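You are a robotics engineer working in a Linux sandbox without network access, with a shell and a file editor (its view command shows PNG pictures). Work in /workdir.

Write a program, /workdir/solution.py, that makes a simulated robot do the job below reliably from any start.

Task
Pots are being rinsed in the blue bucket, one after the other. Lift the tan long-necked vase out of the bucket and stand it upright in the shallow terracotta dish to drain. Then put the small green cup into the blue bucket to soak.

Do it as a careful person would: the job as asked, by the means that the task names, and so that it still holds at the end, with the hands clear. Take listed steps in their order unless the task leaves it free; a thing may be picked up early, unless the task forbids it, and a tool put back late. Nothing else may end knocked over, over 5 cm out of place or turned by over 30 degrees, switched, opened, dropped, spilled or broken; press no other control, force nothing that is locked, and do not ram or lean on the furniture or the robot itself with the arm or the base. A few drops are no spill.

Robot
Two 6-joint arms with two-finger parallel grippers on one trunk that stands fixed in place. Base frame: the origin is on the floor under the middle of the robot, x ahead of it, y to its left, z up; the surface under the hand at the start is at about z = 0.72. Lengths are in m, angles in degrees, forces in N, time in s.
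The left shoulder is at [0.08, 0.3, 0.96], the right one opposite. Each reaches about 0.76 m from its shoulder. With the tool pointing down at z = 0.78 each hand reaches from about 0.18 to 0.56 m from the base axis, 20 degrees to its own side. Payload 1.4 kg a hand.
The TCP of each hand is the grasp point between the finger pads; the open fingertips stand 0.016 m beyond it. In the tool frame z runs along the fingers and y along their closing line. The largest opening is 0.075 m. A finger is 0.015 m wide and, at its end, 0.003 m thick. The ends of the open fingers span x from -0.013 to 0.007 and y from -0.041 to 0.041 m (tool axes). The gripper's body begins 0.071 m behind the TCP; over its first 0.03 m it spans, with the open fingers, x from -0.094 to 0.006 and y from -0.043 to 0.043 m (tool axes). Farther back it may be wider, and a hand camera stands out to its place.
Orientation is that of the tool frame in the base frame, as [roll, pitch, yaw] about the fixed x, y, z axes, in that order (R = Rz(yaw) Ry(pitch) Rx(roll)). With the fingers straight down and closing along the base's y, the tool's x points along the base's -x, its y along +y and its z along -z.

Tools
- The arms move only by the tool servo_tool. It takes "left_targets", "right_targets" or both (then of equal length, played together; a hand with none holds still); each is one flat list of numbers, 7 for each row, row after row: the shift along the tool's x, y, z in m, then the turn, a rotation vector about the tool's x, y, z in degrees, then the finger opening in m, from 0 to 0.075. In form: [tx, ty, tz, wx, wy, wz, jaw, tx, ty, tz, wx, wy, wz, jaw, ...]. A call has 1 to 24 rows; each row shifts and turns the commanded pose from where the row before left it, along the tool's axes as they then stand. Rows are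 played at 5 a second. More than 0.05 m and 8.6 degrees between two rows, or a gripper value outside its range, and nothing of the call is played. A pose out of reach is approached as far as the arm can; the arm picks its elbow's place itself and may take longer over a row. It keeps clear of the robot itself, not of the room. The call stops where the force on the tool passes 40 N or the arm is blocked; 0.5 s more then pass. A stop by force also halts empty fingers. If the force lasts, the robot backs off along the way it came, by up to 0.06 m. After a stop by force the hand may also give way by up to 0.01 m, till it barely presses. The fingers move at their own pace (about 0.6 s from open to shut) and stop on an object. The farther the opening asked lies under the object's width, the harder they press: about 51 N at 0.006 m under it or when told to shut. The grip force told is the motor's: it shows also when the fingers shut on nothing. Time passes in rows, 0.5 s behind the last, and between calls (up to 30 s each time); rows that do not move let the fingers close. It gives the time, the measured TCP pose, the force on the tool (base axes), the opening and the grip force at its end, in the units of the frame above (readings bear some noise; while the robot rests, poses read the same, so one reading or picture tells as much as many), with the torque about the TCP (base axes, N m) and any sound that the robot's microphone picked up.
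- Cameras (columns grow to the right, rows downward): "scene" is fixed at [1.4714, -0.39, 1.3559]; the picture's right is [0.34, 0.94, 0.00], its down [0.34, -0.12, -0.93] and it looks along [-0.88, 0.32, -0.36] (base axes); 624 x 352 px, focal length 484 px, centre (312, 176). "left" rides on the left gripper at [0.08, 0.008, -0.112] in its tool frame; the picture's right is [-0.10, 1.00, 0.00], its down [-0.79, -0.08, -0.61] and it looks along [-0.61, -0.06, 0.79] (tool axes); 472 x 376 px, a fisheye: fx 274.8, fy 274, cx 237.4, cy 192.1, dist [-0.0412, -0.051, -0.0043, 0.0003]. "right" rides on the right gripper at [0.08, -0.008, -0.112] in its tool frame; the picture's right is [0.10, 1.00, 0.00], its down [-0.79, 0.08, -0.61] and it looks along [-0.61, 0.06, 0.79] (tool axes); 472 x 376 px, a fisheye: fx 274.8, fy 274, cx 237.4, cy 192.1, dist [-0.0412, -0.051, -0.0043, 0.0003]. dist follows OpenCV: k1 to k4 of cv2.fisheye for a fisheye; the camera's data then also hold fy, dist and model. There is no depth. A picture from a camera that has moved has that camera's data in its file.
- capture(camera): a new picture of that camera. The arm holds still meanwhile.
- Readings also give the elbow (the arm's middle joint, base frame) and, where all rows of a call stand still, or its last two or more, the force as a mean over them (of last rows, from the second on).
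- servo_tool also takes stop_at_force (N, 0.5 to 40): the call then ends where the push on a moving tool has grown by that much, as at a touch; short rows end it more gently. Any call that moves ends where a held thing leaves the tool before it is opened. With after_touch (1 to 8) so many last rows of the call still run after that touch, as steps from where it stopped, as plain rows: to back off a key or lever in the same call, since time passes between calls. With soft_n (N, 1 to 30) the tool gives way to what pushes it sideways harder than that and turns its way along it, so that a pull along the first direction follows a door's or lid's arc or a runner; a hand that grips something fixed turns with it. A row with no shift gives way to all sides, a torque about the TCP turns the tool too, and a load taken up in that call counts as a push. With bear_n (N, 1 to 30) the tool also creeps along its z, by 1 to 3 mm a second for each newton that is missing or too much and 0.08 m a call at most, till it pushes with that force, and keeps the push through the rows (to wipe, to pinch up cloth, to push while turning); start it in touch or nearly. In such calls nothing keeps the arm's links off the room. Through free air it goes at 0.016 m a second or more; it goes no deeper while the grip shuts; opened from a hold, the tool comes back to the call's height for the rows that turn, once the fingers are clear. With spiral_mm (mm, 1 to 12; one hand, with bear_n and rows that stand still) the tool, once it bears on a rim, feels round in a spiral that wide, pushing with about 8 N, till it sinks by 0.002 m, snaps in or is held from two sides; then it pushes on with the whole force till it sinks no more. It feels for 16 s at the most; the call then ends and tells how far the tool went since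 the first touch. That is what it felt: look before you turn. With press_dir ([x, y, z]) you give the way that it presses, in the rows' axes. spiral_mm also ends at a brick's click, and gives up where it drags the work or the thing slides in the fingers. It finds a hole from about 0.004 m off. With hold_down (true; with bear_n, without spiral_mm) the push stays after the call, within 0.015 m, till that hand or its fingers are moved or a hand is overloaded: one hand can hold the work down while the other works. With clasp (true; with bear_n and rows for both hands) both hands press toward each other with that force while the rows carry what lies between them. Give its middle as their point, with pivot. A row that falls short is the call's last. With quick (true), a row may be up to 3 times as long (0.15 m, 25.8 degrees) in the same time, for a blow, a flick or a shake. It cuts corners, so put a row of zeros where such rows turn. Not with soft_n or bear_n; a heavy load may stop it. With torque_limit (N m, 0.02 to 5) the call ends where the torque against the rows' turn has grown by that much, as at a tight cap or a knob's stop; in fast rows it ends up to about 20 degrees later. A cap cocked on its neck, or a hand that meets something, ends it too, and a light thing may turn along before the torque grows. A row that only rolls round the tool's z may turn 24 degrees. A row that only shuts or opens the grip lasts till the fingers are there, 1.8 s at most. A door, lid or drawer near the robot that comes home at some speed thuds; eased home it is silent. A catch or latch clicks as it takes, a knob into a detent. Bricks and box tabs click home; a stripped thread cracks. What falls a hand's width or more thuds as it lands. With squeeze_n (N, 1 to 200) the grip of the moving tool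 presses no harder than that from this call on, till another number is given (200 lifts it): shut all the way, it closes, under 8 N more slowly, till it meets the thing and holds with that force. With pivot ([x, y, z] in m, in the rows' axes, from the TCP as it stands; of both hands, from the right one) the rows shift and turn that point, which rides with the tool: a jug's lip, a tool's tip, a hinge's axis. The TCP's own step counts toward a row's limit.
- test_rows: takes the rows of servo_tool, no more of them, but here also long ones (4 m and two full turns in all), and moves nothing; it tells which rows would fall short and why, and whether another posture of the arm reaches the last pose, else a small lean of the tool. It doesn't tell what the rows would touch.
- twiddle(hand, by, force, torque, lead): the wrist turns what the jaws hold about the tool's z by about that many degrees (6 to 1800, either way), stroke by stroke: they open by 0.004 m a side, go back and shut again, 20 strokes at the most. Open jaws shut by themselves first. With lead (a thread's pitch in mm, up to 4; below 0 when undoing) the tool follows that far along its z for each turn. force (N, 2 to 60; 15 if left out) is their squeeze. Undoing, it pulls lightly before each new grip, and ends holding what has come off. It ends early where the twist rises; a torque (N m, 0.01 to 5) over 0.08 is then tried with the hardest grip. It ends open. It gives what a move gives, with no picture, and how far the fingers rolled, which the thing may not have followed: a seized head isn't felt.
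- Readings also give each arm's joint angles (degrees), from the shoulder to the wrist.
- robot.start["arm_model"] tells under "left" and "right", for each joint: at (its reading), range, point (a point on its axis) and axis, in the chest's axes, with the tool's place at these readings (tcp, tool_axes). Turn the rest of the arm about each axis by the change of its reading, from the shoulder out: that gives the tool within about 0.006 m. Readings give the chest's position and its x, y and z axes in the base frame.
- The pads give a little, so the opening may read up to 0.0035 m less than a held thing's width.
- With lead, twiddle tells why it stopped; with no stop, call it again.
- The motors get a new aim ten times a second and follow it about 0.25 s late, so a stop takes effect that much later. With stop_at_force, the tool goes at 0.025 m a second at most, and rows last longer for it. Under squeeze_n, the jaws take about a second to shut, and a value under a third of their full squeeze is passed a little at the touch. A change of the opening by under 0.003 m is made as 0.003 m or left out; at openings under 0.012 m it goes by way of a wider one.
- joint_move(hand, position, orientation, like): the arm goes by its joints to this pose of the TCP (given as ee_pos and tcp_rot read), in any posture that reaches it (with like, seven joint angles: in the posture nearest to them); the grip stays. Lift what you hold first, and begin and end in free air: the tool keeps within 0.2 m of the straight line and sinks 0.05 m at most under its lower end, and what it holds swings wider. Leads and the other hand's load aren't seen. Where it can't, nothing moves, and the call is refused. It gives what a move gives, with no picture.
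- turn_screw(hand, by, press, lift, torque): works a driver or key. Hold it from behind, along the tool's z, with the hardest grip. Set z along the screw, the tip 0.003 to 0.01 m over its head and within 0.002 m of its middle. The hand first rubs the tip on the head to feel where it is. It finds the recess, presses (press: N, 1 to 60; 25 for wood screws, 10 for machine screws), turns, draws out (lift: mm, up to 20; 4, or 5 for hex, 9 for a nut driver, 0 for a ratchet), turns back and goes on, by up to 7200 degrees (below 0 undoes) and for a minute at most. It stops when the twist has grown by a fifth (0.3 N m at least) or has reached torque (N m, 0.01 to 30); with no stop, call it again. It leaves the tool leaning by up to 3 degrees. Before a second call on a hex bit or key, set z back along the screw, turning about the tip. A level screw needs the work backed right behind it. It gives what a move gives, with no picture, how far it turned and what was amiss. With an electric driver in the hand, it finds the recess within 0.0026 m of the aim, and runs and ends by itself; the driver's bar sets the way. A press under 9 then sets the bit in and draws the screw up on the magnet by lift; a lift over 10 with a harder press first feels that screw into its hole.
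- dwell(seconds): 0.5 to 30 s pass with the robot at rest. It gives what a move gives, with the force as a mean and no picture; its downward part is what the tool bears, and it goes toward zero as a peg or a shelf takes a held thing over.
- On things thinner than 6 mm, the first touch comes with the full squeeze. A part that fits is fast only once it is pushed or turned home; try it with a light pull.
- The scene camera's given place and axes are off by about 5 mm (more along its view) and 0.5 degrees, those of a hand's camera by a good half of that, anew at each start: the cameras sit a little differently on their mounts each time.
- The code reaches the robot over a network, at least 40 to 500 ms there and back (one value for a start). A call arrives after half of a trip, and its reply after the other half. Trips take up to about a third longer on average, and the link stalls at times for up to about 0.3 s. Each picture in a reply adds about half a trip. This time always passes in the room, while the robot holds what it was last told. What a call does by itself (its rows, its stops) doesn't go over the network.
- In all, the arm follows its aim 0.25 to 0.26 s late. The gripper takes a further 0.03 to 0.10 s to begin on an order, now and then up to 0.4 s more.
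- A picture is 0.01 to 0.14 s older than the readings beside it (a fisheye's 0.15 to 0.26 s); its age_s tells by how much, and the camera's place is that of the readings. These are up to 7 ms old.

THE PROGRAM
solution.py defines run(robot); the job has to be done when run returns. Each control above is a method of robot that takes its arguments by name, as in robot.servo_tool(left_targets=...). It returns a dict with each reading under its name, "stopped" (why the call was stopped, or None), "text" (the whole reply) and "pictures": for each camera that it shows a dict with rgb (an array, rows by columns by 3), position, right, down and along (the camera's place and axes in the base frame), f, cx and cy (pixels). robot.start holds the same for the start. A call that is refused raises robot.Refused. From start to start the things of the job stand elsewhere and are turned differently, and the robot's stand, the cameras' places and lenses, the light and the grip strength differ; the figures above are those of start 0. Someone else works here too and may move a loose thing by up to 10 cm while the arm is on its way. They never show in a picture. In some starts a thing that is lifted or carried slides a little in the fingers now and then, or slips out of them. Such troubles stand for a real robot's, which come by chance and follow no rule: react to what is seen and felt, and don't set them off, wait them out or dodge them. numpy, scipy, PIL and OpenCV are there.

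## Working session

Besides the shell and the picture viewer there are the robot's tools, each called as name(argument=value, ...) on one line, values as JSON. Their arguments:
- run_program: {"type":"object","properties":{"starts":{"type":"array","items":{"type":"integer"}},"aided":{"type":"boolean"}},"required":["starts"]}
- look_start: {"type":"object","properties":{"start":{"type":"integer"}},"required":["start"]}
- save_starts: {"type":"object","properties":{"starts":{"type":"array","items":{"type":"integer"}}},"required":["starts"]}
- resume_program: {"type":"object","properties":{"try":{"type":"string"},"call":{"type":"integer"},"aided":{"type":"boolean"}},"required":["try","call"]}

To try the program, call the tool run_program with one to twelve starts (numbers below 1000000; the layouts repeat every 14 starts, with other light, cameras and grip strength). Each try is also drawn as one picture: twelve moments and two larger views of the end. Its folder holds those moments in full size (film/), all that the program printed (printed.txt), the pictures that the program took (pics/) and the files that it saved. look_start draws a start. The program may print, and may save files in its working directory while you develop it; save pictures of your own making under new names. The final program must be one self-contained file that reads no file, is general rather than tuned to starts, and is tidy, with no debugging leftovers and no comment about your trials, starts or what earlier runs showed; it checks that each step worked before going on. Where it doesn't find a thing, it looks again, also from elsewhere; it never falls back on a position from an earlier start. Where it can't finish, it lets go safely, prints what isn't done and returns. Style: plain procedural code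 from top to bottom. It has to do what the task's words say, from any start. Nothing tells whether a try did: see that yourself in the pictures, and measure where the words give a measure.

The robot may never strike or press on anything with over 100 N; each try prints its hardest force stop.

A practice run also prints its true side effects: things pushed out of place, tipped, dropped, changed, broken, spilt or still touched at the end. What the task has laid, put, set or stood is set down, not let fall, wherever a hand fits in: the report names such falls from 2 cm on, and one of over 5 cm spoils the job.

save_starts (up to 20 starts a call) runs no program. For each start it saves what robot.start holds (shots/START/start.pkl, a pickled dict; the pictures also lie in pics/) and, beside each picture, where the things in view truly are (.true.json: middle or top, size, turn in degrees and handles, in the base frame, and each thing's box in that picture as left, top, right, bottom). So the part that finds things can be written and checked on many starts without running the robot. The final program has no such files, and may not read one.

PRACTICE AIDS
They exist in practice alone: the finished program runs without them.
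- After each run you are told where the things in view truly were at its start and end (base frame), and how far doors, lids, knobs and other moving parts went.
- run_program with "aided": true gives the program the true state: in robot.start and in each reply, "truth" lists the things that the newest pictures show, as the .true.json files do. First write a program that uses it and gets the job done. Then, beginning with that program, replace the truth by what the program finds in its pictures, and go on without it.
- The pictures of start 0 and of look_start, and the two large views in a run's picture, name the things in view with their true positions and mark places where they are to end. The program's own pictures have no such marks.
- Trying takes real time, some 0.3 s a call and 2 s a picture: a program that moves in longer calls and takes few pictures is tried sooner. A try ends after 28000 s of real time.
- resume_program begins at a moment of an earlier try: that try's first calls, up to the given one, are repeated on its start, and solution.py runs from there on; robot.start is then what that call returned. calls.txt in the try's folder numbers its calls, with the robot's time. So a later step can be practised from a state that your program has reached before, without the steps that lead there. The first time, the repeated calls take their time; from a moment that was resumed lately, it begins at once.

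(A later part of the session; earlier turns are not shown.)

```bash
cd /workdir && cat dev/main.py
```

```text
"""Stands the vase from the bucket in the dish, then sets the cup down in the bucket."""
import cv2
import numpy as np
from scipy.ndimage import maximum_filter
from scipy.spatial.transform import Rotation

UP = np.array([0.0, 0.0, 1.0])
TABLE = 0.72
CLEAR = 1.0         # at this height an empty hand passes over the things of the job
SAG = 0.03          # how far a loaded hand may hang under its command
GIVE = 0.75         # how far the hand gives way along its reach, for each unit that it sags
OPEN = 0.075
# One for each attempt: how far aside the hand then faces, to see things anew.
SWERVES = (0, 0, 15, -15, 25, -25, 0, 15, -15, 0)

# The things are all round. Each has an outline (radius, height over its foot), a colour (the hue, hue tolerance and
# least saturation of (log R/G, log B/G), taken against the table's) and a least share of its edge that must be seen.
BUCKET = {"outline": [(0.056, 0.0), (0.067, 0.125), (0.0695, 0.15)], "floor": 0.004,
          "colour": (139, 35, 0.18), "least_edge": 0.33}
DISH = {"outline": [(0.055, 0.0), (0.077, 0.016), (0.094, 0.035), (0.091, 0.04)], "floor": 0.007,
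        "colour": (-46, 13, 0.22), "least_edge": 0.33}
CUP = {"outline": [(0.0215, 0.0), (0.0248, 0.01), (0.0247, 0.059), (0.023, 0.062)],
       "colour": (-98, 12, 0.2), "least_edge": 0.33}
VASE = {"outline": [(0.034, 0.0), (0.0485, 0.02), (0.055, 0.042), (0.056, 0.072), (0.034, 0.096), (0.0215, 0.108),
                    (0.019, 0.12), (0.0186, 0.145), (0.0159, 0.175), (0.016, 0.198), (0.0192, 0.203), (0.018, 0.208)],
        "colour": (-49, 16, 0.18), "least_edge": 0.33}
NECK = {"outline": VASE["outline"][-5:], "part": True, "colour": VASE["colour"], "least_edge": 0.55}
UPPER_VASE = {"outline": VASE["outline"][3:], "part": True}
BELLY = 0.055       # height of the middle of the vase's belly
NECK_MIDDLE = 0.18  # height of the middle of what its neck shows over the bucket's rim
RIM_RADIUS, RIM_HEIGHT = BUCKET["outline"][-1]
CUP_HEIGHT = CUP["outline"][-1][1]
CARRY = RIM_HEIGHT + 0.03

# Corners of one finger (tool axes; y counts outward from its pad), of the gripper's body and of its camera.
FINGER = [(-0.008, 0, 0.018), (0.002, 0, 0.018), (0.002, 0.004, 0.018), (0.004, 0.04, -0.056), (0.006, 0, -0.066),
          (-0.07, 0, -0.066), (-0.07, 0.036, -0.066)]
BODY = [(x, y, z) for x in (-0.094, 0.008) for y in (-0.047, 0.047) for z in (-0.066, -0.16)]
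CAMERA = [(0.09, y, z) for y in (-0.03, 0.03) for z in (-0.095, -0.135)]

VASE_GRIP = 0.155   # height of the grip over the vase's foot: as low as the bucket lets the hand, for a long hold
MOST_LEAN = 10      # up to this lean the vase counts as upright
VASE_TILT = 60      # tilt of the fingers from straight down
CUP_GRIP = 0.055    # near the rim, so that the cup reaches the bucket's floor
CUP_TILT = 38       # at this tilt the fingers' bases and the camera's bracket let the hand deepest into the bucket
LYING_TILT = 20     # steep, so that the fingers get round the girth of a lying cup
CUP_AHEAD = 0.004   # how far the cup's axis lies ahead of the TCP
IN_BUCKET = 0.016   # how far the TCP lies beyond the bucket's axis, to make room for the gripper's body


# ---------------------------------------------------------------- geometry

def unit(v):
    return v / (np.linalg.norm(v, axis=-1, keepdims=True) + 1e-12)


def apart(a, b):
    """The level distance between two places."""
    return np.linalg.norm(a[:2] - b[:2])


def at_height(place, z):
    return np.array([place[0], place[1], z])


def angle_between(a, b):
    return np.degrees(np.arccos(np.clip(a @ b, -1, 1)))


def turn_between(a, b):
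    """The smallest rotation that takes direction a to direction b."""
    return Rotation.align_vectors([b], [a])[0].as_matrix()


def turned(direction, degrees):
    return Rotation.from_euler("z", degrees, degrees=True).apply(direction)


def attitude(ahead, tilt, roll=0):
    """Tool axes with the fingers tilted from straight down toward a level direction; unrolled, they close level."""
    along = ahead * np.sin(np.radians(tilt)) - UP * np.cos(np.radians(tilt))
    across = Rotation.from_rotvec(np.radians(roll) * along).apply(np.cross(UP, ahead))
    return np.column_stack([np.cross(across, along), across, along])


def roll_across(axis, ahead, tilt):
    """The roll at which the fingers close across an axis."""
    x, y, _ = axis @ attitude(ahead, tilt)
    return np.degrees(np.arctan(y / x))


def outward(arm, place, swerve=0):
    """The level direction from the arm's base to a place, turned aside by so many degrees."""
    return turned(unit(at_height(place - arm["base"], 0)), swerve)


def tilt_to_reach(arm, position, ahead, least, roll=0):
    """The least tilt, from the given one on, that gets the hand to a position with the elbow well bent."""
    for tilt in range(least, 81):
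        wrist = position + SAG * UP + attitude(ahead, tilt, roll) @ arm["wrist"]
        if np.linalg.norm(wrist - arm["base"] - arm["shoulder_out"] * outward(arm, wrist)) < 0.95 * arm["length"]:
            break
    return tilt


# ---------------------------------------------------------------- seeing

def project(pic, points):
    c = (points - pic["position"]) @ pic["axes"].T
    rho = np.hypot(c[..., 0], c[..., 1]) + 1e-12
    angle = np.arctan2(rho, c[..., 2])
    if "dist" in pic:
        s = angle * np.polyval([*pic["dist"][::-1], 1.0], np.minimum(angle, 1.1) ** 2)
    else:
        s = np.tan(np.minimum(angle, 1.5))
    return np.stack([pic["cx"] + pic["f"] * s * c[..., 0] / rho - 0.5,
                     pic["cy"] + pic.get("fy", pic["f"]) * s * c[..., 1] / rho - 0.5], -1)


def sample(image, pixels):
    """An image's values at an (n, m, 2) array of pixels; zero outside it."""
    return cv2.remap(image, pixels.astype(np.float32), None, cv2.INTER_LINEAR)


def prepare(raw, white):
    """A picture with its chromaticity and a mask of the pixels that can be used."""
    pic = dict(raw, rgb=raw["rgb"].astype(np.float32), axes=np.array([raw["right"], raw["down"], raw["along"]]))
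    log = np.log(cv2.GaussianBlur(pic["rgb"], (0, 0), 0.7) + 6)
    pic["chroma"] = (log[..., 0] - log[..., 1]) + 1j * (log[..., 2] - log[..., 1]) - white
    pic["glare"] = np.clip((log[..., 0] - log[..., 0].max() + 0.15) / 0.05, 0, 1)
    pic["usable"] = np.ones(log.shape[:2], np.float32)
    # How far a thing's height (m) and axis (degrees) may seem off: a hand's camera is placed by a soft arm.
    pic["slack"] = (0.02, 3.0) if "dist" in pic else (0.002, 0.1)
    if "dist" in pic:
        rows, columns = np.indices(log.shape[:2])
        pic["usable"][np.hypot(columns - pic["cx"], rows - pic["cy"]) > 0.85 * pic["f"]] = 0
    return pic


def table_colour(pic):
    """The chromaticity of the bare table: it stands for the colour cast of the camera and the light."""
    xs, ys = np.meshgrid(np.arange(0.33, 0.7, 0.005), np.arange(-0.6, 0.6, 0.005))
    pixels = project(pic, np.stack([xs, ys, np.full_like(xs, TABLE)], -1))
    columns, rows = pixels[sample(pic["usable"], pixels) > 0.99].round().astype(int).T
    seen = pic["chroma"][rows, columns]
    for spread in (0.4, 0.12):
        seen = seen[np.abs(seen - np.median(seen.real) - 1j * np.median(seen.imag)) < spread]
    return seen.mean()


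def hide(pic, points):
    """Marks the pixels that the hull of these points covers as unusable."""
    pixels = np.clip(project(pic, points.reshape(-1, 3)), -2000, 2000)
    cv2.fillConvexPoly(pic["usable"], cv2.convexHull(pixels.round().astype(np.int32)), 0)


def gripper_parts(opening):
    """Points all through the gripper's body and its two fingers, in tool axes."""
    fingers = [(np.array(FINGER) + [0, opening / 2, 0]) * [1, side, 1] for side in (-1, 1)]
    return [np.linspace(part[:, None], part[None], 7).reshape(-1, 3) for part in [np.array(BODY)] + fingers]


def likeness(pic, thing):
    """For each pixel, from 0 to 1, how much it has the thing's colour."""
    hue, tolerance, least = thing["colour"]
    # Glare clips the red first, so that a pixel may be redder than it reads.
    lack = np.clip(pic["chroma"].imag / np.tan(np.radians(hue)) - pic["chroma"].real, 0, 0.3)
    colour = (pic["chroma"] + lack * pic["glare"]) * np.exp(-1j * np.radians(hue))
    in_hue = 1 / (1 + (np.degrees(np.angle(colour)) / tolerance) ** 6)
    return (in_hue * (0.5 + 0.5 * np.tanh((np.abs(colour) - least) / 0.05))).astype(np.float32)


def with_glare(pic, like):
    """Adds the glaring pixels that adjoin those of a thing, for glare may bleach its colour altogether."""
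    bleached = like * pic["glare"]
    for _ in range(20):
        bleached = np.minimum(cv2.dilate(bleached, None), pic["glare"])
    return np.maximum(like, bleached)


def surface(thing, foot, axis=UP, step=0.008, around=16, girth=1.0):
    """Points on the thing, as rings from its foot to its top."""
    corners = np.array(thing["outline"])
    rings = [np.linspace(a, b, int(np.linalg.norm(b - a) / step) + 1, endpoint=False)
             for a, b in zip(corners, corners[1:])]
    bottom = [] if thing.get("part") else [[(0.0, corners[0, 1])]]
    radius, height = np.vstack(bottom + rings + [corners[-1:], [(0.0, corners[-1, 1])]]).T
    circle = np.outer(girth * radius, np.exp(2j * np.pi * np.arange(around) / around))
    points = np.stack([circle.real, circle.imag, np.outer(height, np.ones(around))], -1)
    return points @ turn_between(UP, axis).T + foot


def contour(thing, foot, axis, eye):
    """Points on the thing's contour as the eye sees it, and the outward normals there."""
    grid = surface(thing, foot, axis, 0.003, 96)
    beside = np.roll(grid, -1, 1)
    normal = unit(np.cross(beside[1:] - grid[:-1], grid[1:] - beside[:-1]))
    facing = np.sum(normal * (eye - grid[:-1]), -1) > 0
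    on_ring = facing[1:] != facing[:-1]
    on_side = (facing != np.roll(facing, 1, 1)) & (np.linalg.norm(grid[1:] - grid[:-1], axis=-1) < 0.0031)
    a = np.vstack([grid[1:-1][on_ring], grid[:-1][on_side]])
    b = np.vstack([beside[1:-1][on_ring], grid[1:][on_side]])
    away = np.vstack([(normal[1:] + normal[:-1])[on_ring], normal[on_side]])
    normals = unit(np.cross(b - a, a - eye))
    return (a + b) / 2, normals * np.sign(np.sum(normals * away, -1, keepdims=True))


def edges(pic, like, points, normals, reach):
    """Seeks the edge along each normal; gives its offset (pixels), its sharpness, what is in view, a pixel's size."""
    pixel = 0.001 / (np.linalg.norm(project(pic, points + 0.001 * normals) - project(pic, points), axis=-1) + 1e-6)
    steps = np.arange(-reach - 4, reach + 4.1, 0.5)
    pixels = project(pic, points[:, None] + normals[:, None] * np.outer(pixel, steps)[..., None])
    values = np.lib.stride_tricks.sliding_window_view(sample(like, pixels), 17, 1)
    clear = np.lib.stride_tricks.sliding_window_view(sample(pic["usable"], pixels) > 0.99, 17, 1).all(-1)
    drop = (values[..., :8].mean(-1) - values[..., 9:].mean(-1)) * clear
    best = np.argmax(drop * (1 - 0.3 * np.abs(steps[8:-8]) / reach), 1)
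    each = np.arange(len(points))
    # The edge lies where the colour is halfway between that inside and that outside.
    rgb = sample(pic["rgb"], pixels)[each[:, None], best[:, None] + np.arange(17)]
    inner, outer = rgb[:, :4].mean(1, keepdims=True), rgb[:, -4:].mean(1, keepdims=True)
    share = np.sum((rgb - outer) * (inner - outer), -1) / (np.sum((inner - outer) ** 2, -1) + 1)
    offset = steps[best + 8] + 0.5 * np.clip(share[:, 4:-4], 0, 1).sum(1) - 2.25
    return offset, drop[each, best], clear[:, clear.shape[1] // 2], pixel


def fit(pic, like, thing, foot, axis):
    """Fits the thing's contour to a picture; gives its pose and how well edge and inside agree, or None."""
    middle = (thing["outline"][0][1] + thing["outline"][-1][1]) / 2
    centre = foot + middle * axis
    prior = np.array([0.03, 0.03, pic["slack"][0], *np.radians([pic["slack"][1], pic["slack"][1], 20])]) ** -2.0
    state = np.zeros(6)
    for reach in (10, 10, 7, 5, 4, 3, 3, 3):
        now = Rotation.from_rotvec(state[3:]).apply(axis)
        points, normals = contour(thing, centre + state[:3] - middle * now, now, pic["position"])
        if len(points) < 10:
            return None
        offset, sharp, clear, pixel = edges(pic, like, points, normals, reach)
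        slope = np.hstack([normals, np.cross(points - centre - state[:3], normals)]) / pixel[:, None]
        change = np.zeros(6)
        for _ in range(5):
            miss = offset - slope @ change
            weight = np.clip(2 * sharp - 0.4, 0, 1) / (1 + (miss / max(0.3 * reach, 1.3)) ** 2) ** 2 / 9
            stiffness = slope.T @ (slope * weight[:, None]) + np.diag(prior)
            change = np.linalg.solve(stiffness, slope.T @ (weight * offset) - prior * state)
        state += change
    now = Rotation.from_rotvec(state[3:]).apply(axis)
    foot = centre + state[:3] - middle * now
    body = project(pic, surface(thing, foot, now, girth=0.75))
    in_view = sample(pic["usable"], body)
    edge = np.sum((sharp > 0.3) & (np.abs(miss) < 1.5)) / max(clear.sum(), 0.3 * len(clear))
    fill = np.sum(sample(like, body) * in_view) / max(in_view.sum(), 0.3 * in_view.size)
    doubt = np.sqrt(np.trace(np.linalg.inv(stiffness)[:3, :3]))
    if edge < thing["least_edge"] or fill < max(0.4, 0.85 - edge) or doubt > 0.012:
        return None
    return {"foot": foot, "axis": now, "edge": edge, "fill": fill, "doubt": doubt}


def best_fit(fits):
    return max(filter(None, fits), key=lambda seen: seen["edge"] * seen["fill"], default=None)


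def sure(seen):
    return seen is not None and seen["edge"] > 0.8


def edge_match(pic, like, thing, foot, axis, shifts, width):
    """For each shift of the thing, how well its colour ends at its contour."""
    points, normals = (a[::3] for a in contour(thing, foot, axis, pic["position"]))
    inner, outer = (sample(like, project(pic, shifts[:, None] + points + side * width * normals)) for side in (-1, 1))
    return (inner - 1.5 * outer).mean(1)


def search(pic, like, thing, near, within, axis):
    """Fits the thing at the places that its colour fills best; gives the best fit, or None."""
    shown = like * pic["usable"]
    body = surface(thing, np.zeros(3), axis, 0.015, 10, 0.85).reshape(-1, 3)
    step = 0.004 if within < 0.06 else 0.01
    most_rise = round(pic["slack"][0] / step)
    if near is None:
        low, high = (0.2, -0.55, TABLE - surface(thing, np.zeros(3), axis)[..., 2].min()), (0.85, 0.6)
    else:
        low, high = near - [within, within, 0], near + within
    xs, ys = np.meshgrid(np.arange(low[0], high[0], step), np.arange(low[1], high[1], step))
    feet = np.stack([xs, ys, np.full_like(xs, low[2])], -1).reshape(-1, 3)
    pixels = project(pic, feet[:, None] + body)
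    score = sample(shown, pixels).mean(1) / np.maximum(sample(pic["usable"], pixels).mean(1), 0.3)
    peaks = np.flatnonzero((score == maximum_filter(score.reshape(xs.shape), 7).ravel()) & (score > 0.12))
    fits = []
    for peak in peaks[np.argsort(-score[peaks])][:4]:
< truncated lines 291-557 >
...tion, -sink, behind, stance)
        if behind is None or (-behind > 0.6 * sink and arm["aim"][0][2] < arm["position"][2] - 0.004):
            return arm["position"][2] - position[2] if holds(arm) else None
    return None


def let_go(arm):
    """Opens the fingers, which hold nothing or a thing that stands, and takes them off it upward."""
    set_jaw(arm, OPEN)
    move(arm, arm["position"] + 0.09 * UP - 0.04 * arm["stance"][0], arm["stance"], 0.02)


def put_back(arm):
    """Sets the held thing down where it was taken from."""
    ground, _, stance = arm["source"]
    if apart(ground, arm["position"]) > 0.025:
        high = ground + (CARRY + held_length(arm)) * UP
        climb(arm, high[2])
        settle(arm, high, stance, pace=0.02)
    lower(arm, ground + held_length(arm) * UP, stance)
    let_go(arm)


# ---------------------------------------------------------------- the vase

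def grasp_vase(arm, vase, axis, stance, height):
    """Takes the vase, which is to lie along an axis, by its neck at a height; tells whether it is held."""
    def look(foot):
        pic = hand_picture(arm)
        neck = find(pic, NECK, foot, 0.04, axis) or find_vase(pic, foot)
        if neck is None or angle_between(neck["axis"], axis) > MOST_LEAN:
            return None
        return neck["foot"] + NECK_MIDDLE * (neck["axis"] - axis)

    foot = vase["foot"] + NECK_MIDDLE * (vase["axis"] - axis)
    foot = close_in(arm, foot, look, NECK_MIDDLE * axis, stance, [(0.09, 0.085, 15), (0.05, 0.02, 0)])
    if foot is None:
        return False
    # Farther down the bucket hides the neck, and only narrowed fingers keep off its rim.
    set_jaw(arm, 0.06)
    settle(arm, foot + height * axis, stance, 0.0015, 0.02)
    return grip(arm, VASE, foot, axis)


def right_vase(arm, vase, swerve):
    """Takes a vase that leans in the bucket, turns it upright about its belly and lets it stand."""
    ahead = outward(arm, vase["foot"], swerve)
    tilt = round((angle_between(vase["axis"], ahead) + 20) / 2)
    if grasp_vase(arm, vase, vase["axis"], (ahead, tilt, roll_across(vase["axis"], ahead, tilt)), NECK_MIDDLE):
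        foot, axis = held_pose(arm)
        belly, upright = foot + BELLY * axis, turn_between(axis, UP)
        along = upright @ arm["rotation"][:, 2]
        stance = unit(at_height(along, 0)), round(angle_between(along, -UP))
        settle(arm, belly + upright @ (arm["position"] - belly), stance, pace=0.01)
        let_go(arm)


def watch_vase(arm):
    """Measures anew at what height the vase is held, for it may slide; an unclear picture changes nothing."""
    pic = hand_picture(arm)
    like, usable = likeness(pic, VASE), pic["usable"] * (likeness(pic, BUCKET) < 0.5)
    foot, axis = held_pose(arm)
    gripped = foot + ((arm["position"] - foot) @ axis) * axis
    aside = np.outer(np.linspace(-0.004, 0.004, 5), arm["rotation"][:, 1])

    def match(height):
        points, normals = contour(UPPER_VASE, gripped - height * axis, axis, pic["position"])
        inner, outer = (project(pic, aside[:, None] + points + side * 0.003 * normals) for side in (-1, 1))
        in_view = sample(usable, inner) * sample(usable, outer)
        return np.sum(in_view * (sample(like, inner) - sample(like, outer) - 0.5), 1).max()

    heights = np.arange(VASE_GRIP - 0.015, VASE_GRIP + 0.066, 0.002)
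    matches = np.array([match(height) for height in heights])
    height = heights[matches.argmax()]
    if matches.max() > matches[np.abs(heights - height) > 0.011].max() + 8:
        arm["hang"][:, 0] = (gripped - height * axis - arm["position"]) @ arm["rotation"]


def stand_vase(arm, dish, dish_in_scene):
    """Carries the lifted vase over the dish, following it if it is moved, and lowers it; tells whether it stands."""
    ground, _, (_, tilt) = arm["source"]
    floor = ground[2] + DISH["floor"] - BUCKET["floor"]
    for over in (CARRY, 0.065):
        for _ in range(3):
            settle(arm, at_height(dish, floor + over + held_length(arm)), (outward(arm, dish), tilt), 0.008, 0.02)
            if not holds(arm):
                return False
            watch_vase(arm)
            pic = scene_picture(arm)
            hide(pic, surface(VASE, *held_pose(arm), girth=1.4))
            seen = dish_in_scene and find(pic, DISH, dish_in_scene["foot"])
            if not seen or apart(seen["foot"], dish_in_scene["foot"]) < 0.015:
                break
            dish, dish_in_scene = dish + seen["foot"] - dish_in_scene["foot"], seen
    short = lower(arm, at_height(dish, floor + held_length(arm)), (outward(arm, dish), tilt))
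    return short is not None and short < 0.015


def vase_in_dish(arm, place):
    """Looks whether the vase stands upright on the floor of the dish at a place."""
    pic = view(arm, place)
    neck = find(pic, NECK, at_height(place, TABLE + DISH["floor"]), 0.05)
    if neck is None:
        return False
    hide(pic, surface(VASE, neck["foot"], neck["axis"]))
    dish = find(pic, DISH, at_height(place, TABLE))
    if dish is None:
        return False
    aside = np.cross(neck["foot"] + NECK_MIDDLE * neck["axis"] - dish["foot"], dish["axis"])
    return np.linalg.norm(aside) < 0.035 and angle_between(neck["axis"], dish["axis"]) < MOST_LEAN


def drain_vase(arm):
    """Lifts the vase out of the bucket and stands it in the dish; tells whether it stands there."""
    for swerve in SWERVES:
        dish, vase = locate(arm, lambda pic: find(pic, DISH)), locate(arm, find_vase)
        if dish is None or vase is None:
            return False
        dish = find(view(arm, dish["foot"], swerve), DISH, at_height(dish["foot"], TABLE))
        if dish is None:
            continue
        dish = level_by(arm, dish)
        dish_in_scene = find(scene_picture(arm), DISH, at_height(dish, TABLE), 0.07)
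        vase = find_vase(view(arm, vase["foot"], swerve, 0.1), at_height(vase["foot"], TABLE))
        if vase is None:
            continue
        if angle_between(vase["axis"], UP) > MOST_LEAN:
            right_vase(arm, vase, swerve)
            continue
        # The tilt has to stay the same all the way, for the vase to stay upright.
        ahead = outward(arm, vase["foot"], swerve)
        tilt = max(tilt_to_reach(arm, at_height(place, TABLE + 0.38), facing, VASE_TILT)
                   for place, facing in ((vase["foot"], ahead), (dish, outward(arm, dish))))
        if not grasp_vase(arm, vase, UP, (ahead, tilt), VASE_GRIP):
            continue
        lifted = lift(arm, watch_vase, 0.025)
        if not (lifted and stand_vase(arm, dish, dish_in_scene)) and holds(arm):
            put_back(arm)
            continue
        place = arm["position"]
        let_go(arm)
        if lifted and vase_in_dish(arm, place):
            return True
    return False


# ---------------------------------------------------------------- the cup

def hand_points(rotation):
    """Points all through the open hand with its camera, from the TCP, in base axes."""
    return np.vstack([*gripper_parts(OPEN), CAMERA]) @ rotation.T


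def standing_grip(arm, foot, ahead):
    """Offset, stance and stages for taking the standing cup near its rim."""
    offset = CUP_GRIP * UP - CUP_AHEAD * ahead
    stance = ahead, tilt_to_reach(arm, foot + offset, ahead, CUP_TILT)
    return offset, stance, [(0.07, 0.135, 10), (0.015, 0.045, 0)]


def lying_grip(arm, foot, axis, ahead):
    """Offset, stance and stages for taking the lying cup across its girth, with the fingertips just off the table."""
    offset, tilt = CUP_HEIGHT / 2 * axis, LYING_TILT
    for _ in range(3):
        roll = roll_across(axis, ahead, tilt)
        tilt = tilt_to_reach(arm, foot + offset, ahead, LYING_TILT, roll)
    rotation = attitude(ahead, tilt, roll)
    over = max(0.006, -hand_points(rotation)[:, 2].min() - 0.022)
    # Taken toward its far end, it will hang low and in the middle of the bucket.
    offset = offset - 0.007 * np.sign(axis @ rotation[:, 0]) * axis + over * UP
    stages = [(way * np.sin(np.radians(tilt)), way * np.cos(np.radians(tilt)), 0) for way in (0.15, 0.055)]
    return offset, (ahead, tilt, roll), stages


def grasp_cup(arm, cup, bucket, swerve):
    """Takes the cup, standing or lying, from a side where the hand keeps off the bucket; tells whether it is held."""
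    overview = view(arm, cup, swerve)
    found, beside = find_cup(overview), find(overview, BUCKET, bucket)
    if found is None:
        return False
    standing = found["axis"][2] > 0.7
    cup, axis = (level_by(arm, found), UP) if standing else (found["foot"], unit(at_height(found["axis"], 0)))
    if beside:
        bucket = cup + beside["foot"] - found["foot"]

    def look(foot):
        pic = hand_picture(arm)
        seen = find(pic, CUP, foot, 0.03, axis)
        if seen is None or seen["edge"] < 0.55 or angle_between(seen["axis"], axis) > 15:
            return None
        return level_by(arm, seen) if standing else seen["foot"] + CUP_HEIGHT / 2 * (seen["axis"] - axis)

    def approach(degrees):
        ahead = outward(arm, cup, degrees)
        return standing_grip(arm, cup, ahead) if standing else lying_grip(arm, cup, axis, ahead)

    def merit(degrees):
        """How well the hand keeps off the bucket when it faces so far aside; a deep grip and a steep view are best."""
        offset, stance, stages = approach(degrees)
        way = np.linspace(0 * UP, stages[0][1] * UP - stages[0][0] * stance[0], 6)
        hand = (hand_points(attitude(*stance))[:, None] + cup + offset + way).reshape(-1, 3)
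        gap = np.maximum(np.linalg.norm((hand - bucket)[:, :2], axis=1) - RIM_RADIUS, hand[:, 2] - TABLE - RIM_HEIGHT)
        view_tilt = tilt_to_reach(arm, cup + offset + way[-1], stance[0], CUP_TILT, *stance[2:])
        return min(gap.min(), 0.02) - 0.0002 * abs(degrees - swerve) - 0.001 * view_tilt - offset[2]

    foot = close_in(arm, cup, look, *approach(max(range(-60, 61, 10), key=merit)))
    return foot is not None and grip(arm, CUP, foot, axis)


def watch_cup(arm):
    """Measures anew how the held cup hangs, for it may slide; gives the picture, with the cup masked."""
    pic = hand_picture(arm)
    foot, axis = held_pose(arm)
    like = likeness(pic, CUP)
    seen = best_fit(fit(pic, like, CUP, foot - slide * UP, axis) for slide in (0, 0.012, 0.024))
    if seen:
        arm["hang"] = arm["rotation"].T @ np.column_stack([seen["foot"] - arm["position"], seen["axis"]])
    hide(pic, surface(CUP, *held_pose(arm), girth=1.1))
    return pic


def enter_bucket(arm, bucket):
    """Brings the held cup into the bucket's mouth stage by stage, looking anew at each; gives the bucket, or None."""
    stages = [(0.06, 0.04), (0.0, 0.025), (0.0, -0.035)]
    stage = 0
    for _ in range(10):
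        back, over = stages[stage]
        ahead = outward(arm, bucket)
        position = bucket + (IN_BUCKET - back) * ahead + (RIM_HEIGHT + over + max(held_length(arm), CUP_GRIP)) * UP
        if stage == 0:
            climb(arm, min(position[2], arm["position"][2] + 0.08))
        settle(arm, position, (ahead, CUP_TILT), 0.008, 0.03)
        seen = holds(arm) and find(watch_cup(arm), BUCKET, bucket)
        if not seen:
            return None
        # The held cup lies midway between the fingers: what it seems to lie aside is the camera's error.
        seen = level_by(arm, seen) - (arm["hang"][1] @ [1, CUP_HEIGHT / 2]) * arm["rotation"][:, 1]
        moved, bucket = apart(seen, bucket), seen
        if moved > (0.04, 0.02, 0.02)[stage]:
            stage = 0
        elif stage == len(stages) - 1:
            return bucket
        else:
            stage += 1
    return None


def sink_cup(arm, bucket):
    """Sets the held cup down in the bucket and takes the hand out; it keeps the cup where it gets no depth."""
    for most_short in (0.015, 0.015, 0.035):
        bucket = enter_bucket(arm, bucket)
        if bucket is None:
            break
        ahead = outward(arm, bucket)
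        place = bucket + IN_BUCKET * ahead + (BUCKET["floor"] + max(held_length(arm), CUP_GRIP)) * UP
        short = lower(arm, place, (ahead, CUP_TILT))
        if short is not None and short < most_short:
            set_jaw(arm, arm["opening"] + 0.006)
        climb(arm, bucket[2] + RIM_HEIGHT + 0.04)
        if not holds(arm):
            break


def cup_in_bucket(arm, place):
    """Looks into the bucket at a place for the cup's colour; rolled aside, the camera looks down more steeply."""
    for back, roll in ((0.05, 70), (0.02, 70), (0.03, -70)):
        pic = view(arm, place, 0, back, roll)
        bucket = find(pic, BUCKET, at_height(place, TABLE))
        if bucket:
            inside = project(pic, surface(BUCKET, bucket["foot"], bucket["axis"], girth=0.45)[:10])
            if sample(likeness(pic, CUP) * pic["usable"], inside).mean() > 0.05:
                return True
    return False


def soak_cup(arm):
    """Puts the cup into the bucket; tells whether it is seen there."""
    for swerve in SWERVES:
        bucket = locate(arm, lambda pic: find(pic, BUCKET))
        if bucket is None:
            return False
        bucket, cup = bucket["foot"], locate(arm, find_cup)
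        if cup is None or apart(cup["foot"], bucket) < RIM_RADIUS:
            return cup_in_bucket(arm, bucket)
        if grasp_cup(arm, cup["foot"], bucket, swerve) and lift(arm, watch_cup, 0.011):
            sink_cup(arm, bucket)
            if not holds(arm) and cup_in_bucket(arm, bucket):
                return True
        if holds(arm):
            put_back(arm)
        park(arm)
    return False


# ---------------------------------------------------------------- the job

def new_arm(robot, name):
    start = robot.start
    model = start["arm_model"][name]
    base, shoulder, _, elbow, wrist = np.array(model["point"][:5])
    arm = {"robot": robot, "name": name, "jaw": OPEN, "slant": np.eye(3), "stance": (np.array([1.0, 0.0, 0.0]), 0),
           "base": at_height(base, shoulder[2]) + start["chest position"], "shoulder_out": apart(shoulder, base),
           "length": np.linalg.norm(elbow - shoulder) + np.linalg.norm(wrist - elbow),
           "wrist": np.array(model["tool_axes"]) @ (wrist - model["tcp"])}
    take_readings(arm, start)
    arm["aim"] = arm["position"], arm["rotation"]
    pic = prepare(start["pictures"][name], 0)
    arm["midline"] = midline(pic, arm)
    for part in gripper_parts(arm["opening"]):
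        hide(pic, part @ arm["rotation"].T + arm["position"])
    arm["white"] = table_colour(pic)
    arm["scene_white"] = table_colour(prepare(start["pictures"]["scene"], 0))
    return arm


def run(robot):
    left, right = new_arm(robot, "left"), new_arm(robot, "right")
    drained = drain_vase(left)
    park(left)
    if not drained:
        print("Not done: the vase is not standing in the dish, and the cup is not in the bucket.")
        return
    soaked = soak_cup(right)
    park(right)
    print("Done." if soaked else "Not done: the vase stands in the dish, but the cup is not seen in the bucket.")
```

```bash
cd /workdir && sed -n 288,560p dev/main.py; cat dev/wrap.py
```

```text
    fits = []
    for peak in peaks[np.argsort(-score[peaks])][:4]:
        # A partly hidden thing fills many places equally well: its edge decides among them.
        shifts = feet[score > 0.08] - feet[peak]
        shifts = shifts[np.linalg.norm(shifts, axis=1) < 0.12]
        shifts = np.vstack([shifts + rise * step * UP for rise in range(-most_rise, most_rise + 1)])
        match = edge_match(pic, shown, thing, feet[peak], axis, shifts, 0.7 * step)
        fits.append(fit(pic, like, thing, feet[peak] + shifts[match.argmax()], axis))
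    return best_fit(fits)


def find(pic, thing, near=None, within=0.16, axis=UP):
    """Searches a picture for the thing, near a place or all over the table; gives its fit, or None."""
    like = likeness(pic, thing)
    return best_fit(search(pic, mask, thing, near, within, axis) for mask in (like, with_glare(pic, like)))


def find_neck_in(pic, bucket):
    """Searches for the neck of the vase in the bucket: the wall keeps the belly in the middle, but lets it lean."""
    like = with_glare(pic, likeness(pic, NECK)) * pic["usable"]
    belly = bucket["foot"] + (BUCKET["floor"] + BELLY) * bucket["axis"]
    leans = np.arange(-0.64, 0.65, 0.08)
    axes = [unit(np.array([x, y, 1])) for x in leans for y in leans if np.hypot(x, y) < 0.65]
    axes.sort(key=lambda axis: -edge_match(pic, like, NECK, belly - BELLY * axis, axis, np.zeros((1, 3)), 0.006)[0])
    neck = best_fit(find(pic, NECK, belly - BELLY * axis, 0.012, axis) for axis in axes[:3])
    if neck is None:
        return None
    axis = unit(neck["foot"] + NECK_MIDDLE * neck["axis"] - belly)
    return dict(neck, foot=neck["foot"] + NECK_MIDDLE * (neck["axis"] - axis), axis=axis)


def find_vase(pic, near=None):
    """Searches for the vase by its neck: in the bucket and, unless that is sure, wherever else it may stand."""
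    bucket = find(pic, BUCKET, near)
    neck = bucket and find_neck_in(pic, bucket)
    vase = None if sure(neck) else find(pic, VASE, near)
    return best_fit([neck, vase and find(pic, NECK, vase["foot"], 0.04)])


def find_cup(pic):
    """Searches for the cup standing and, unless that is sure, lying on its side in any direction."""
    fits = [find(pic, CUP)]
    if not sure(fits[0]):
        fits += [find(pic, CUP, axis=turned([1.0, 0.0, 0.0], degrees)) for degrees in range(0, 360, 24)]
    return best_fit(fits)


def midline(pic, arm):
    """How far aside the hand's camera shows the middle between the open fingers, which are mirror images about it."""
    step = 0.00025
    ys, zs = np.meshgrid(np.arange(-340, 341) * step, np.arange(-0.04, 0.014, 0.001))
    plane = np.stack([np.full_like(ys, 0.004), ys, zs], -1) @ arm["rotation"].T + arm["position"]
    flat = sample(np.log(pic["rgb"].sum(-1) + 20), project(pic, plane))
    slope = np.clip(flat[:, 4:] - flat[:, :-4], -0.3, 0.3) * (np.abs(ys[:, 2:-2]) > 0.027)
    return step / 2 * min(range(-48, 49), key=lambda shift: np.sum(slope * np.roll(slope[:, ::-1], shift, 1)))


def scene_picture(arm):
    return prepare(arm["robot"].capture(camera="scene")["pictures"]["scene"], arm["scene_white"])


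def hand_picture(arm):
    """A picture from the hand's camera, with its known errors of place taken out and its own gripper masked."""
    pic = prepare(arm["robot"].capture(camera=arm["name"])["pictures"][arm["name"]], arm["white"])
    upright = arm["rotation"] @ arm["slant"].T @ arm["rotation"].T
    pic["position"] = arm["position"] + upright.T @ (pic["position"] - arm["position"])
    pic["position"] -= arm["midline"] * arm["rotation"][:, 1]
    pic["axes"] = pic["axes"] @ upright
    for part in gripper_parts(arm["opening"]):
        hide(pic, part @ arm["rotation"].T + arm["position"])
    return pic


def level_by(arm, seen):
    """Takes a standing thing's axis for the true vertical and corrects the hand's reading; gives the thing's foot."""
    upright = turn_between(seen["axis"], UP)
    arm["slant"] = Rotation.from_matrix(arm["slant"] @ arm["rotation"].T @ upright @ arm["rotation"]).as_matrix()
    arm["rotation"] = upright @ arm["rotation"]
    return arm["position"] + upright @ (seen["foot"] - arm["position"])


# ---------------------------------------------------------------- moving
# A stance is the level direction that the hand faces, the least tilt of its fingers and, if any, their roll.

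def take_readings(arm, reply):
    name = arm["name"]
    arm["position"] = np.array(reply[name + "_ee_pos"])
    arm["rotation"] = Rotation.from_euler("xyz", reply[name + "_tcp_rot"], degrees=True).as_matrix() @ arm["slant"]
    arm["opening"] = reply[name + "_opening"]


def play(arm, rows, **options):
    """Plays rows; tells whether they all ran."""
    for first in range(0, len(rows), 24):
        targets = [float(value) for row in rows[first:first + 24] for value in (*row, arm["jaw"])]
        reply = arm["robot"].servo_tool(**{arm["name"] + "_targets": targets}, **options)
        take_readings(arm, reply)
        if reply["stopped"]:
            arm["aim"] = arm["position"], arm["rotation"] @ arm["slant"].T
            return False
    return True


def move(arm, position, stance, pace=0.04):
    """Shifts the command, by at most pace (m) a row, by what the hand lacks of a pose: so the sag is carried along."""
    start, start_rotation = arm["aim"]
    lack = attitude(stance[0], tilt_to_reach(arm, position, *stance), *stance[2:]) @ arm["rotation"].T
    arm["aim"] = position + lack @ (start - arm["position"]), lack @ start_rotation
    arm["stance"] = stance
    shift = start_rotation.T @ (arm["aim"][0] - start)
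    turn = start_rotation.T @ Rotation.from_matrix(lack).as_rotvec()
    count = int(1.5 * max(np.linalg.norm(shift) / pace, np.linalg.norm(turn) / (3.2 * pace))) + 1
    share = np.linspace(0, 1, count + 1)
    share = share * share * (3 - 2 * share)
    rows = [[*Rotation.from_rotvec(-a * turn).apply(shift * (b - a)), *np.degrees(turn * (b - a))]
            for a, b in zip(share, share[1:])]
    return play(arm, rows + [[0] * 6])


def settle(arm, position, stance, tolerance=0.004, pace=0.04):
    """Moves to a pose and corrects for friction and sag; it does not push on against something in the way."""
    corrected = 0
    for _ in range(5):
        if not move(arm, position, stance, pace):
            return
        miss = np.linalg.norm(position - arm["position"])
        corrected += miss
        if miss < tolerance or corrected > 0.05:
            return


def set_jaw(arm, opening):
    if opening != arm["jaw"]:
        arm["jaw"] = opening
        play(arm, [[0] * 6] * 4)


def travel(arm, position, stance):
    """Takes the empty hand to a pose, crossing the table at a height that is clear of the things."""
    if apart(position, arm["position"]) > 0.04:
        for place, place_stance in ((arm["position"], arm["stance"]), (position, stance)):
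            if place[2] < CLEAR - 0.02:
                move(arm, at_height(place, CLEAR), place_stance)
    settle(arm, position, stance, 0.008)


def park(arm):
    """Withdraws the hand upward and toward its own side."""
    ahead = unit(np.array([1.0, 0.3 * np.sign(arm["base"][1]), 0.0]))
    travel(arm, at_height(arm["base"] + 0.25 * ahead, CLEAR + 0.02), (ahead, 35))


def view(arm, place, swerve=0, back=0.13, roll=0):
    """Takes the empty hand to where its camera looks down on a place; gives the picture."""
    ahead = outward(arm, place, swerve)
    travel(arm, at_height(place - back * ahead, CLEAR), (ahead, 25, roll))
    set_jaw(arm, OPEN)
    return hand_picture(arm)


def locate(arm, look):
    """Looks in the scene camera's picture, then in the hand camera's from several lookouts; gives a fit, or None."""
    seen = look(scene_picture(arm))
    side = np.sign(arm["base"][1])
    for x, y in ((0.6, 0.2), (0.52, 0.0), (0.42, 0.15), (0.45, 0.35), (0.62, 0.35)):
        seen = seen or look(view(arm, np.array([x, side * y, TABLE])))
    if seen is None:
        park(arm)
        seen = look(scene_picture(arm))
    return seen


# ---------------------------------------------------------------- handling

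def holds(arm):
    return arm["jaw"] == 0 and arm["opening"] > 0.02


def close_in(arm, foot, look, offset, stance, stages):
    """Brings the open fingers round a thing stage by stage, looking anew at each; gives its foot, or None.

    The offset leads from the thing's foot to the TCP's goal. A stage tells how far back from the goal and how far over
    it the hand stops, and how much less it tilts there. Where the thing has gone, the hand backs off.
    """
    ahead, tilt, *roll = stance
    stops = [(offset - back * ahead + over * UP, (ahead, tilt - less, *roll)) for back, over, less in stages]
    travel(arm, foot + stops[0][0], stops[0][1])
    set_jaw(arm, OPEN)
    for stage, (stop, stop_stance) in enumerate(stops + [(offset, stance)] * 3):
        if stage > 0:
            settle(arm, foot + stop, stop_stance, 0.005 if stage < len(stops) else 0.003, 0.02)
        seen = look(foot)
        if seen is None or apart(seen, foot) > (0.07 if stage == 0 else 0.025):
            break
        foot = seen
        if np.linalg.norm(foot + offset - arm["position"]) < 0.005:
            return foot
    move(arm, at_height(arm["position"], foot[2] + stops[0][0][2]), arm["stance"], 0.02)
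    return None


def grip(arm, thing, foot, axis):
    """Shuts the fingers on a thing, softly at first so as not to jolt it; tells whether it is held."""
    arm["jaw"] = 0
    for squeeze in (3, 200):
        play(arm, [[0] * 6] * 4, squeeze_n=squeeze)
    if not holds(arm):
        let_go(arm)
        return False
    arm["held"], arm["hang"] = thing, arm["rotation"].T @ np.column_stack([foot - arm["position"], axis])
    arm["source"] = arm["position"] - held_length(arm) * UP, held_length(arm), arm["stance"]
    return True


def held_pose(arm):
    """The foot and the axis of the held thing."""
    foot, axis = (arm["rotation"] @ arm["hang"]).T
    return arm["position"] + foot, axis


def held_length(arm):
    """How far the held thing reaches under the TCP."""
    return arm["position"][2] - surface(arm["held"], *held_pose(arm))[..., 2].min()


def step_over(arm, place, rise, behind, stance):
    """Steps up or down over a place; gives how far the hand fell behind, or None if it was stopped.

    A hand that fell behind in its last step is taking up or shedding a load, and gives way toward or from its
    shoulder. It is led against that, for the vase has only millimetres of room in the bucket.
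    """
    goal = at_height(place + GIVE * np.clip(behind, -0.007, 0.007) * outward(arm, place), arm["position"][2] + rise)
    return goal[2] - arm["position"][2] if move(arm, goal, stance, 0.015) else None


def climb(arm, z, sound=lambda: True):
    """Rises straight up, in short steps till the load is taken, while all is sound; tells whether it got there."""
    start = arm["position"]
    rise = behind = 0.007
    for _ in range(40):
        if arm["position"][2] > z - 0.004:
            return True
        rise = min(np.clip(2.5 * (rise - behind), 0.007, 0.025), z - arm["position"][2])
        behind = step_over(arm, start, rise, behind, arm["stance"])
        if behind is None or (arm["position"][2] > start[2] + 0.02 and not sound()):
            break
    return False


def lift(arm, watch, most_slide):
    """Lifts the held thing higher than the bucket's rim, watching it; stops where it slides too far or is lost."""
    ground, length, _ = arm["source"]

    def sound():
        if holds(arm):
            watch(arm)
        return holds(arm) and held_length(arm) < length + most_slide

    return all(climb(arm, ground[2] + CARRY + held_length(arm), sound) for _ in range(2))


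def lower(arm, position, stance):
    """Lowers the hand toward a position until it is borne from below; gives how far above that was, or None."""
    behind = 0
    for _ in range(45):
        if not holds(arm):
            break
        sink = np.clip(0.6 * (arm["position"][2] - position[2] - 0.01), 0.005, 0.025)
        behind = step_over(arm, position, -sink, behind, stance)
        if behind is None or (-behind > 0.6 * sink and arm["aim"][0][2] < arm["position"][2] - 0.004):
            return arm["position"][2] - position[2] if holds(arm) else None
    return None



# ======== development logging (not part of the final program) ========
import pickle as _pk, sys as _sys, traceback as _tb
_LOG=[]; _OUT=[]; _CUR={'pic':None,'T':{}}
_N={'long-necked vase':'vase','small slop tub':'tub','terracotta dish':'dish','green cup':'cup'}
def _chain():
    f=_sys._getframe(2); n=[]
    while f and f.f_code.co_name!='run':
        if not f.f_code.co_name.startswith(('_','<')) and f.f_code.co_name not in ('play','command','move','g','drain_vase','soak_cup','hand_picture','scene_picture','sound','look'): n.append(f.f_code.co_name)
        f=f.f_back
    return '/'.join(n[::-1])
def _tr(r):
    s=''
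    for t in r.get('truth') or []:
        n=_N.get(t['name'])
        if n:
            v=(tuple(t['centre']),t['tilt'],t['foot_top_z'][0])
            if _CUR['T'].get(n)!=v: s+=' %s(%.3f %.3f z%.3f t%d)'%(n,*v[0][:2],v[2],v[1])
            _CUR['T'][n]=v
    return s
class _Proxy:
    def __init__(s,r): s.r=r; s.start=r.start; s.Refused=r.Refused; s.n=0; _OUT.append('start'+_tr(r.start))
    def servo_tool(s,**k):
        r=s.r.servo_tool(**k); s.n+=1
        h='left' if 'left_targets' in k else 'right'
        arm=_sys._getframe(1).f_locals.get('arm')
        p=np.array(r[h+'_ee_pos']); b=(arm['aim'][0]-p)*1000 if arm else p*0
        ex=[l for l in r['text'].split('\n') if ':' not in l or not l.startswith(('left','right','t:','chest'))]
        _OUT.append('%3d %5.1f %-44s %s %.3f %.3f %.3f lag %3.0f %3.0f %3.0f o%.4f Fz%.0f%s%s%s'%(s.n,r['t'],_chain(),h[0],*p,*b,r[h+'_opening'],r[h+'_wrist_force'][2],_tr(r),' STOP '+str(r['stopped']) if r['stopped'] else '',' TEXT '+str(ex) if ex else ''))
        return r
    def capture(s,**k):
        r=s.r.capture(**k); s.n+=1; _CUR['n']=s.n; _CUR['cam']=k['camera']
        _OUT.append('%3d       %-44s capture %s%s'%(s.n,_chain(),k['camera'],_tr(r)))
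        return r
    def __getattr__(s,a):
        def f(**k):
            r=getattr(s.r,a)(**k); s.n+=1; _OUT.append('%3d %s %s'%(s.n,a,r['text'][:300] if a=='test_rows' else '')); return r
        return f
def _name(thing):
    return next((k for k,v in globals().items() if v is thing and k.isupper()),'?')
def _wrap(fn):
    def g(pic,thing,*a,**k):
        top=not _CUR.get('in'); _CUR['in']=True
        try: r=fn(pic,thing,*a,**k)
        finally:
            if top: _CUR['in']=False
        if top:
            n=_name(thing); t=_CUR['T'].get({'BUCKET':'tub','NECK':'vase','BELLY':'vase'}.get(n,n.lower()))
            H=thing['outline'][-1][1]
            if r: _OUT.append('            %s %s: %s err %s ax %s e%.2f f%.2f d%.1f'%(fn.__name__,n,r['foot'].round(3),((r['foot']+r['axis']*H/2-t[0])*1000).round() if t else '',np.degrees(r['axis'][:2]).round(1) if r['axis'][2]>0.7 else 'LYING'+str(r['axis'].round(2)),r['edge'],r['fill'],r['doubt']*1000))
            else: _OUT.append('            %s %s: NONE'%(fn.__name__,n))
            _LOG.append(dict(n=_CUR.get('n'),cam=_CUR.get('cam'),fn=fn.__name__,thing=n,args=(a,k),res=r,truth=dict(_CUR['T']),chain=_chain(),
                pic={x:(y.astype(np.uint8) if x in('rgb','usable') else y) for x,y in pic.items() if x!='chroma'},white=_CUR.get('white')))
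        return r
    return g
find=_wrap(find)
_fc=find_cup
def _find_cup(pic,thing): return _fc(pic)
_find_cup.__name__='find_cup'
_fcw=_wrap(_find_cup)
def find_cup(pic): return _fcw(pic,CUP)
def _ret(fn):
    def _g(*a,**k):
        r=fn(*a,**k)
        _OUT.append('         => %s %s'%(fn.__name__,np.round(r,3) if isinstance(r,(np.ndarray,float)) else (r['foot'].round(3),r['axis'].round(2)) if isinstance(r,dict) else r))
        return r
    return _g
for _n in ('close_in','grip','lift','lower','stand_vase','vase_in_dish','cup_in_bucket','enter_bucket','locate','drain_vase','soak_cup','level_by','find_neck_in','find_vase'):
    if _n in globals(): globals()[_n]=_ret(globals()[_n])
_wg=watch_cup; _wv=watch_vase; _bf=best_fit
def best_fit(fits):
    fits=list(fits); r=_bf(fits); _CUR['fits']=fits; _CUR['best']=r
    return r
def watch_vase(arm):
    h=arm['hang'].copy(); _wv(arm)
    _OUT.append('            grip VASE len %.4f %s'%(held_length(arm),'NOFIT?' if (h==arm['hang']).all() else ''))
def watch_cup(arm):
    thing=CUP; pic=_wg(arm); b=_CUR['best']; f,a=held_pose(arm)
    _OUT.append('            grip %s len %.4f ax %s %s'%(_name(thing),held_length(arm),np.degrees(a[:2]).round(1),'e%.2f f%.2f d%.1f'%(b['edge'],b['fill'],b['doubt']*1000) if b else 'NOFIT '+str([(round(x['edge'],2),round(x['fill'],2)) for x in _CUR['fits'] if x])))
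    return pic
_prep=prepare
def prepare(raw,white):
    _CUR['white']=white
    return _prep(raw,white)
_run=run
def run(robot):
    try: _run(_Proxy(robot))
    except Exception:
        _OUT.append(_tb.format_exc()); print(_tb.format_exc()[-600:])
    open('trace.txt','w').write('\n'.join(_OUT)+'\n'); _pk.dump(_LOG,open('log.pkl','wb'))
```

```bash
cd /workdir && cp dev/main.py dev/main_v7.py && python - <<'E'
s=open('dev/main.py').read()
s=s.replace("CUP_TILT = 38       #","CUP_TILT = 40       #")
s=s.replace("IN_BUCKET = 0.016   #","IN_BUCKET = 0.012   #")
s=s.replace("for most_short in (0.015, 0.015, 0.035):","for most_short in (0.022, 0.025, 0.035):")
open('dev/main.py','w').write(s)
E
diff dev/main.py dev/main_v7.py; cat dev/main.py dev/wrap.py > solution.py; python -c "import ast;ast.parse(open('solution.py').read())"; cat dev/sm; ls runs | tail -5
```

```text
45c45
< CUP_TILT = 40       # at this tilt the fingers' bases and the camera's bracket let the hand deepest into the bucket
---
> CUP_TILT = 38       # at this tilt the fingers' bases and the camera's bracket let the hand deepest into the bucket
48c48
< IN_BUCKET = 0.012   # how far the TCP lies beyond the bucket's axis, to make room for the gripper's body
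---
> IN_BUCKET = 0.016   # how far the TCP lies beyond the bucket's axis, to make room for the gripper's body
805c805
<     for most_short in (0.022, 0.025, 0.035):
---
>     for most_short in (0.015, 0.015, 0.035):
#!/bin/sh
for d in /workdir/runs/$1*; do echo "== $(basename $d)"; grep -E "=> (grip|lift|lower|stand_vase|close_in|cup_in|vase_in|enter)|grip VASE|STOP" $d/trace.txt | sed 's/  */ /g; s/grip VASE len 0\.//; s/=> //; s/\[.*\]/ok/; s/NOFIT//; s/.*STOP/STOP/' | cut -c1-60| tr '\n' ';' | sed 's/; */;/g; s/ ;/;/g' | cut -c1-${2:-900}; echo; done
052_start67
053_start55
053_start65
053_start70
054_start70
```

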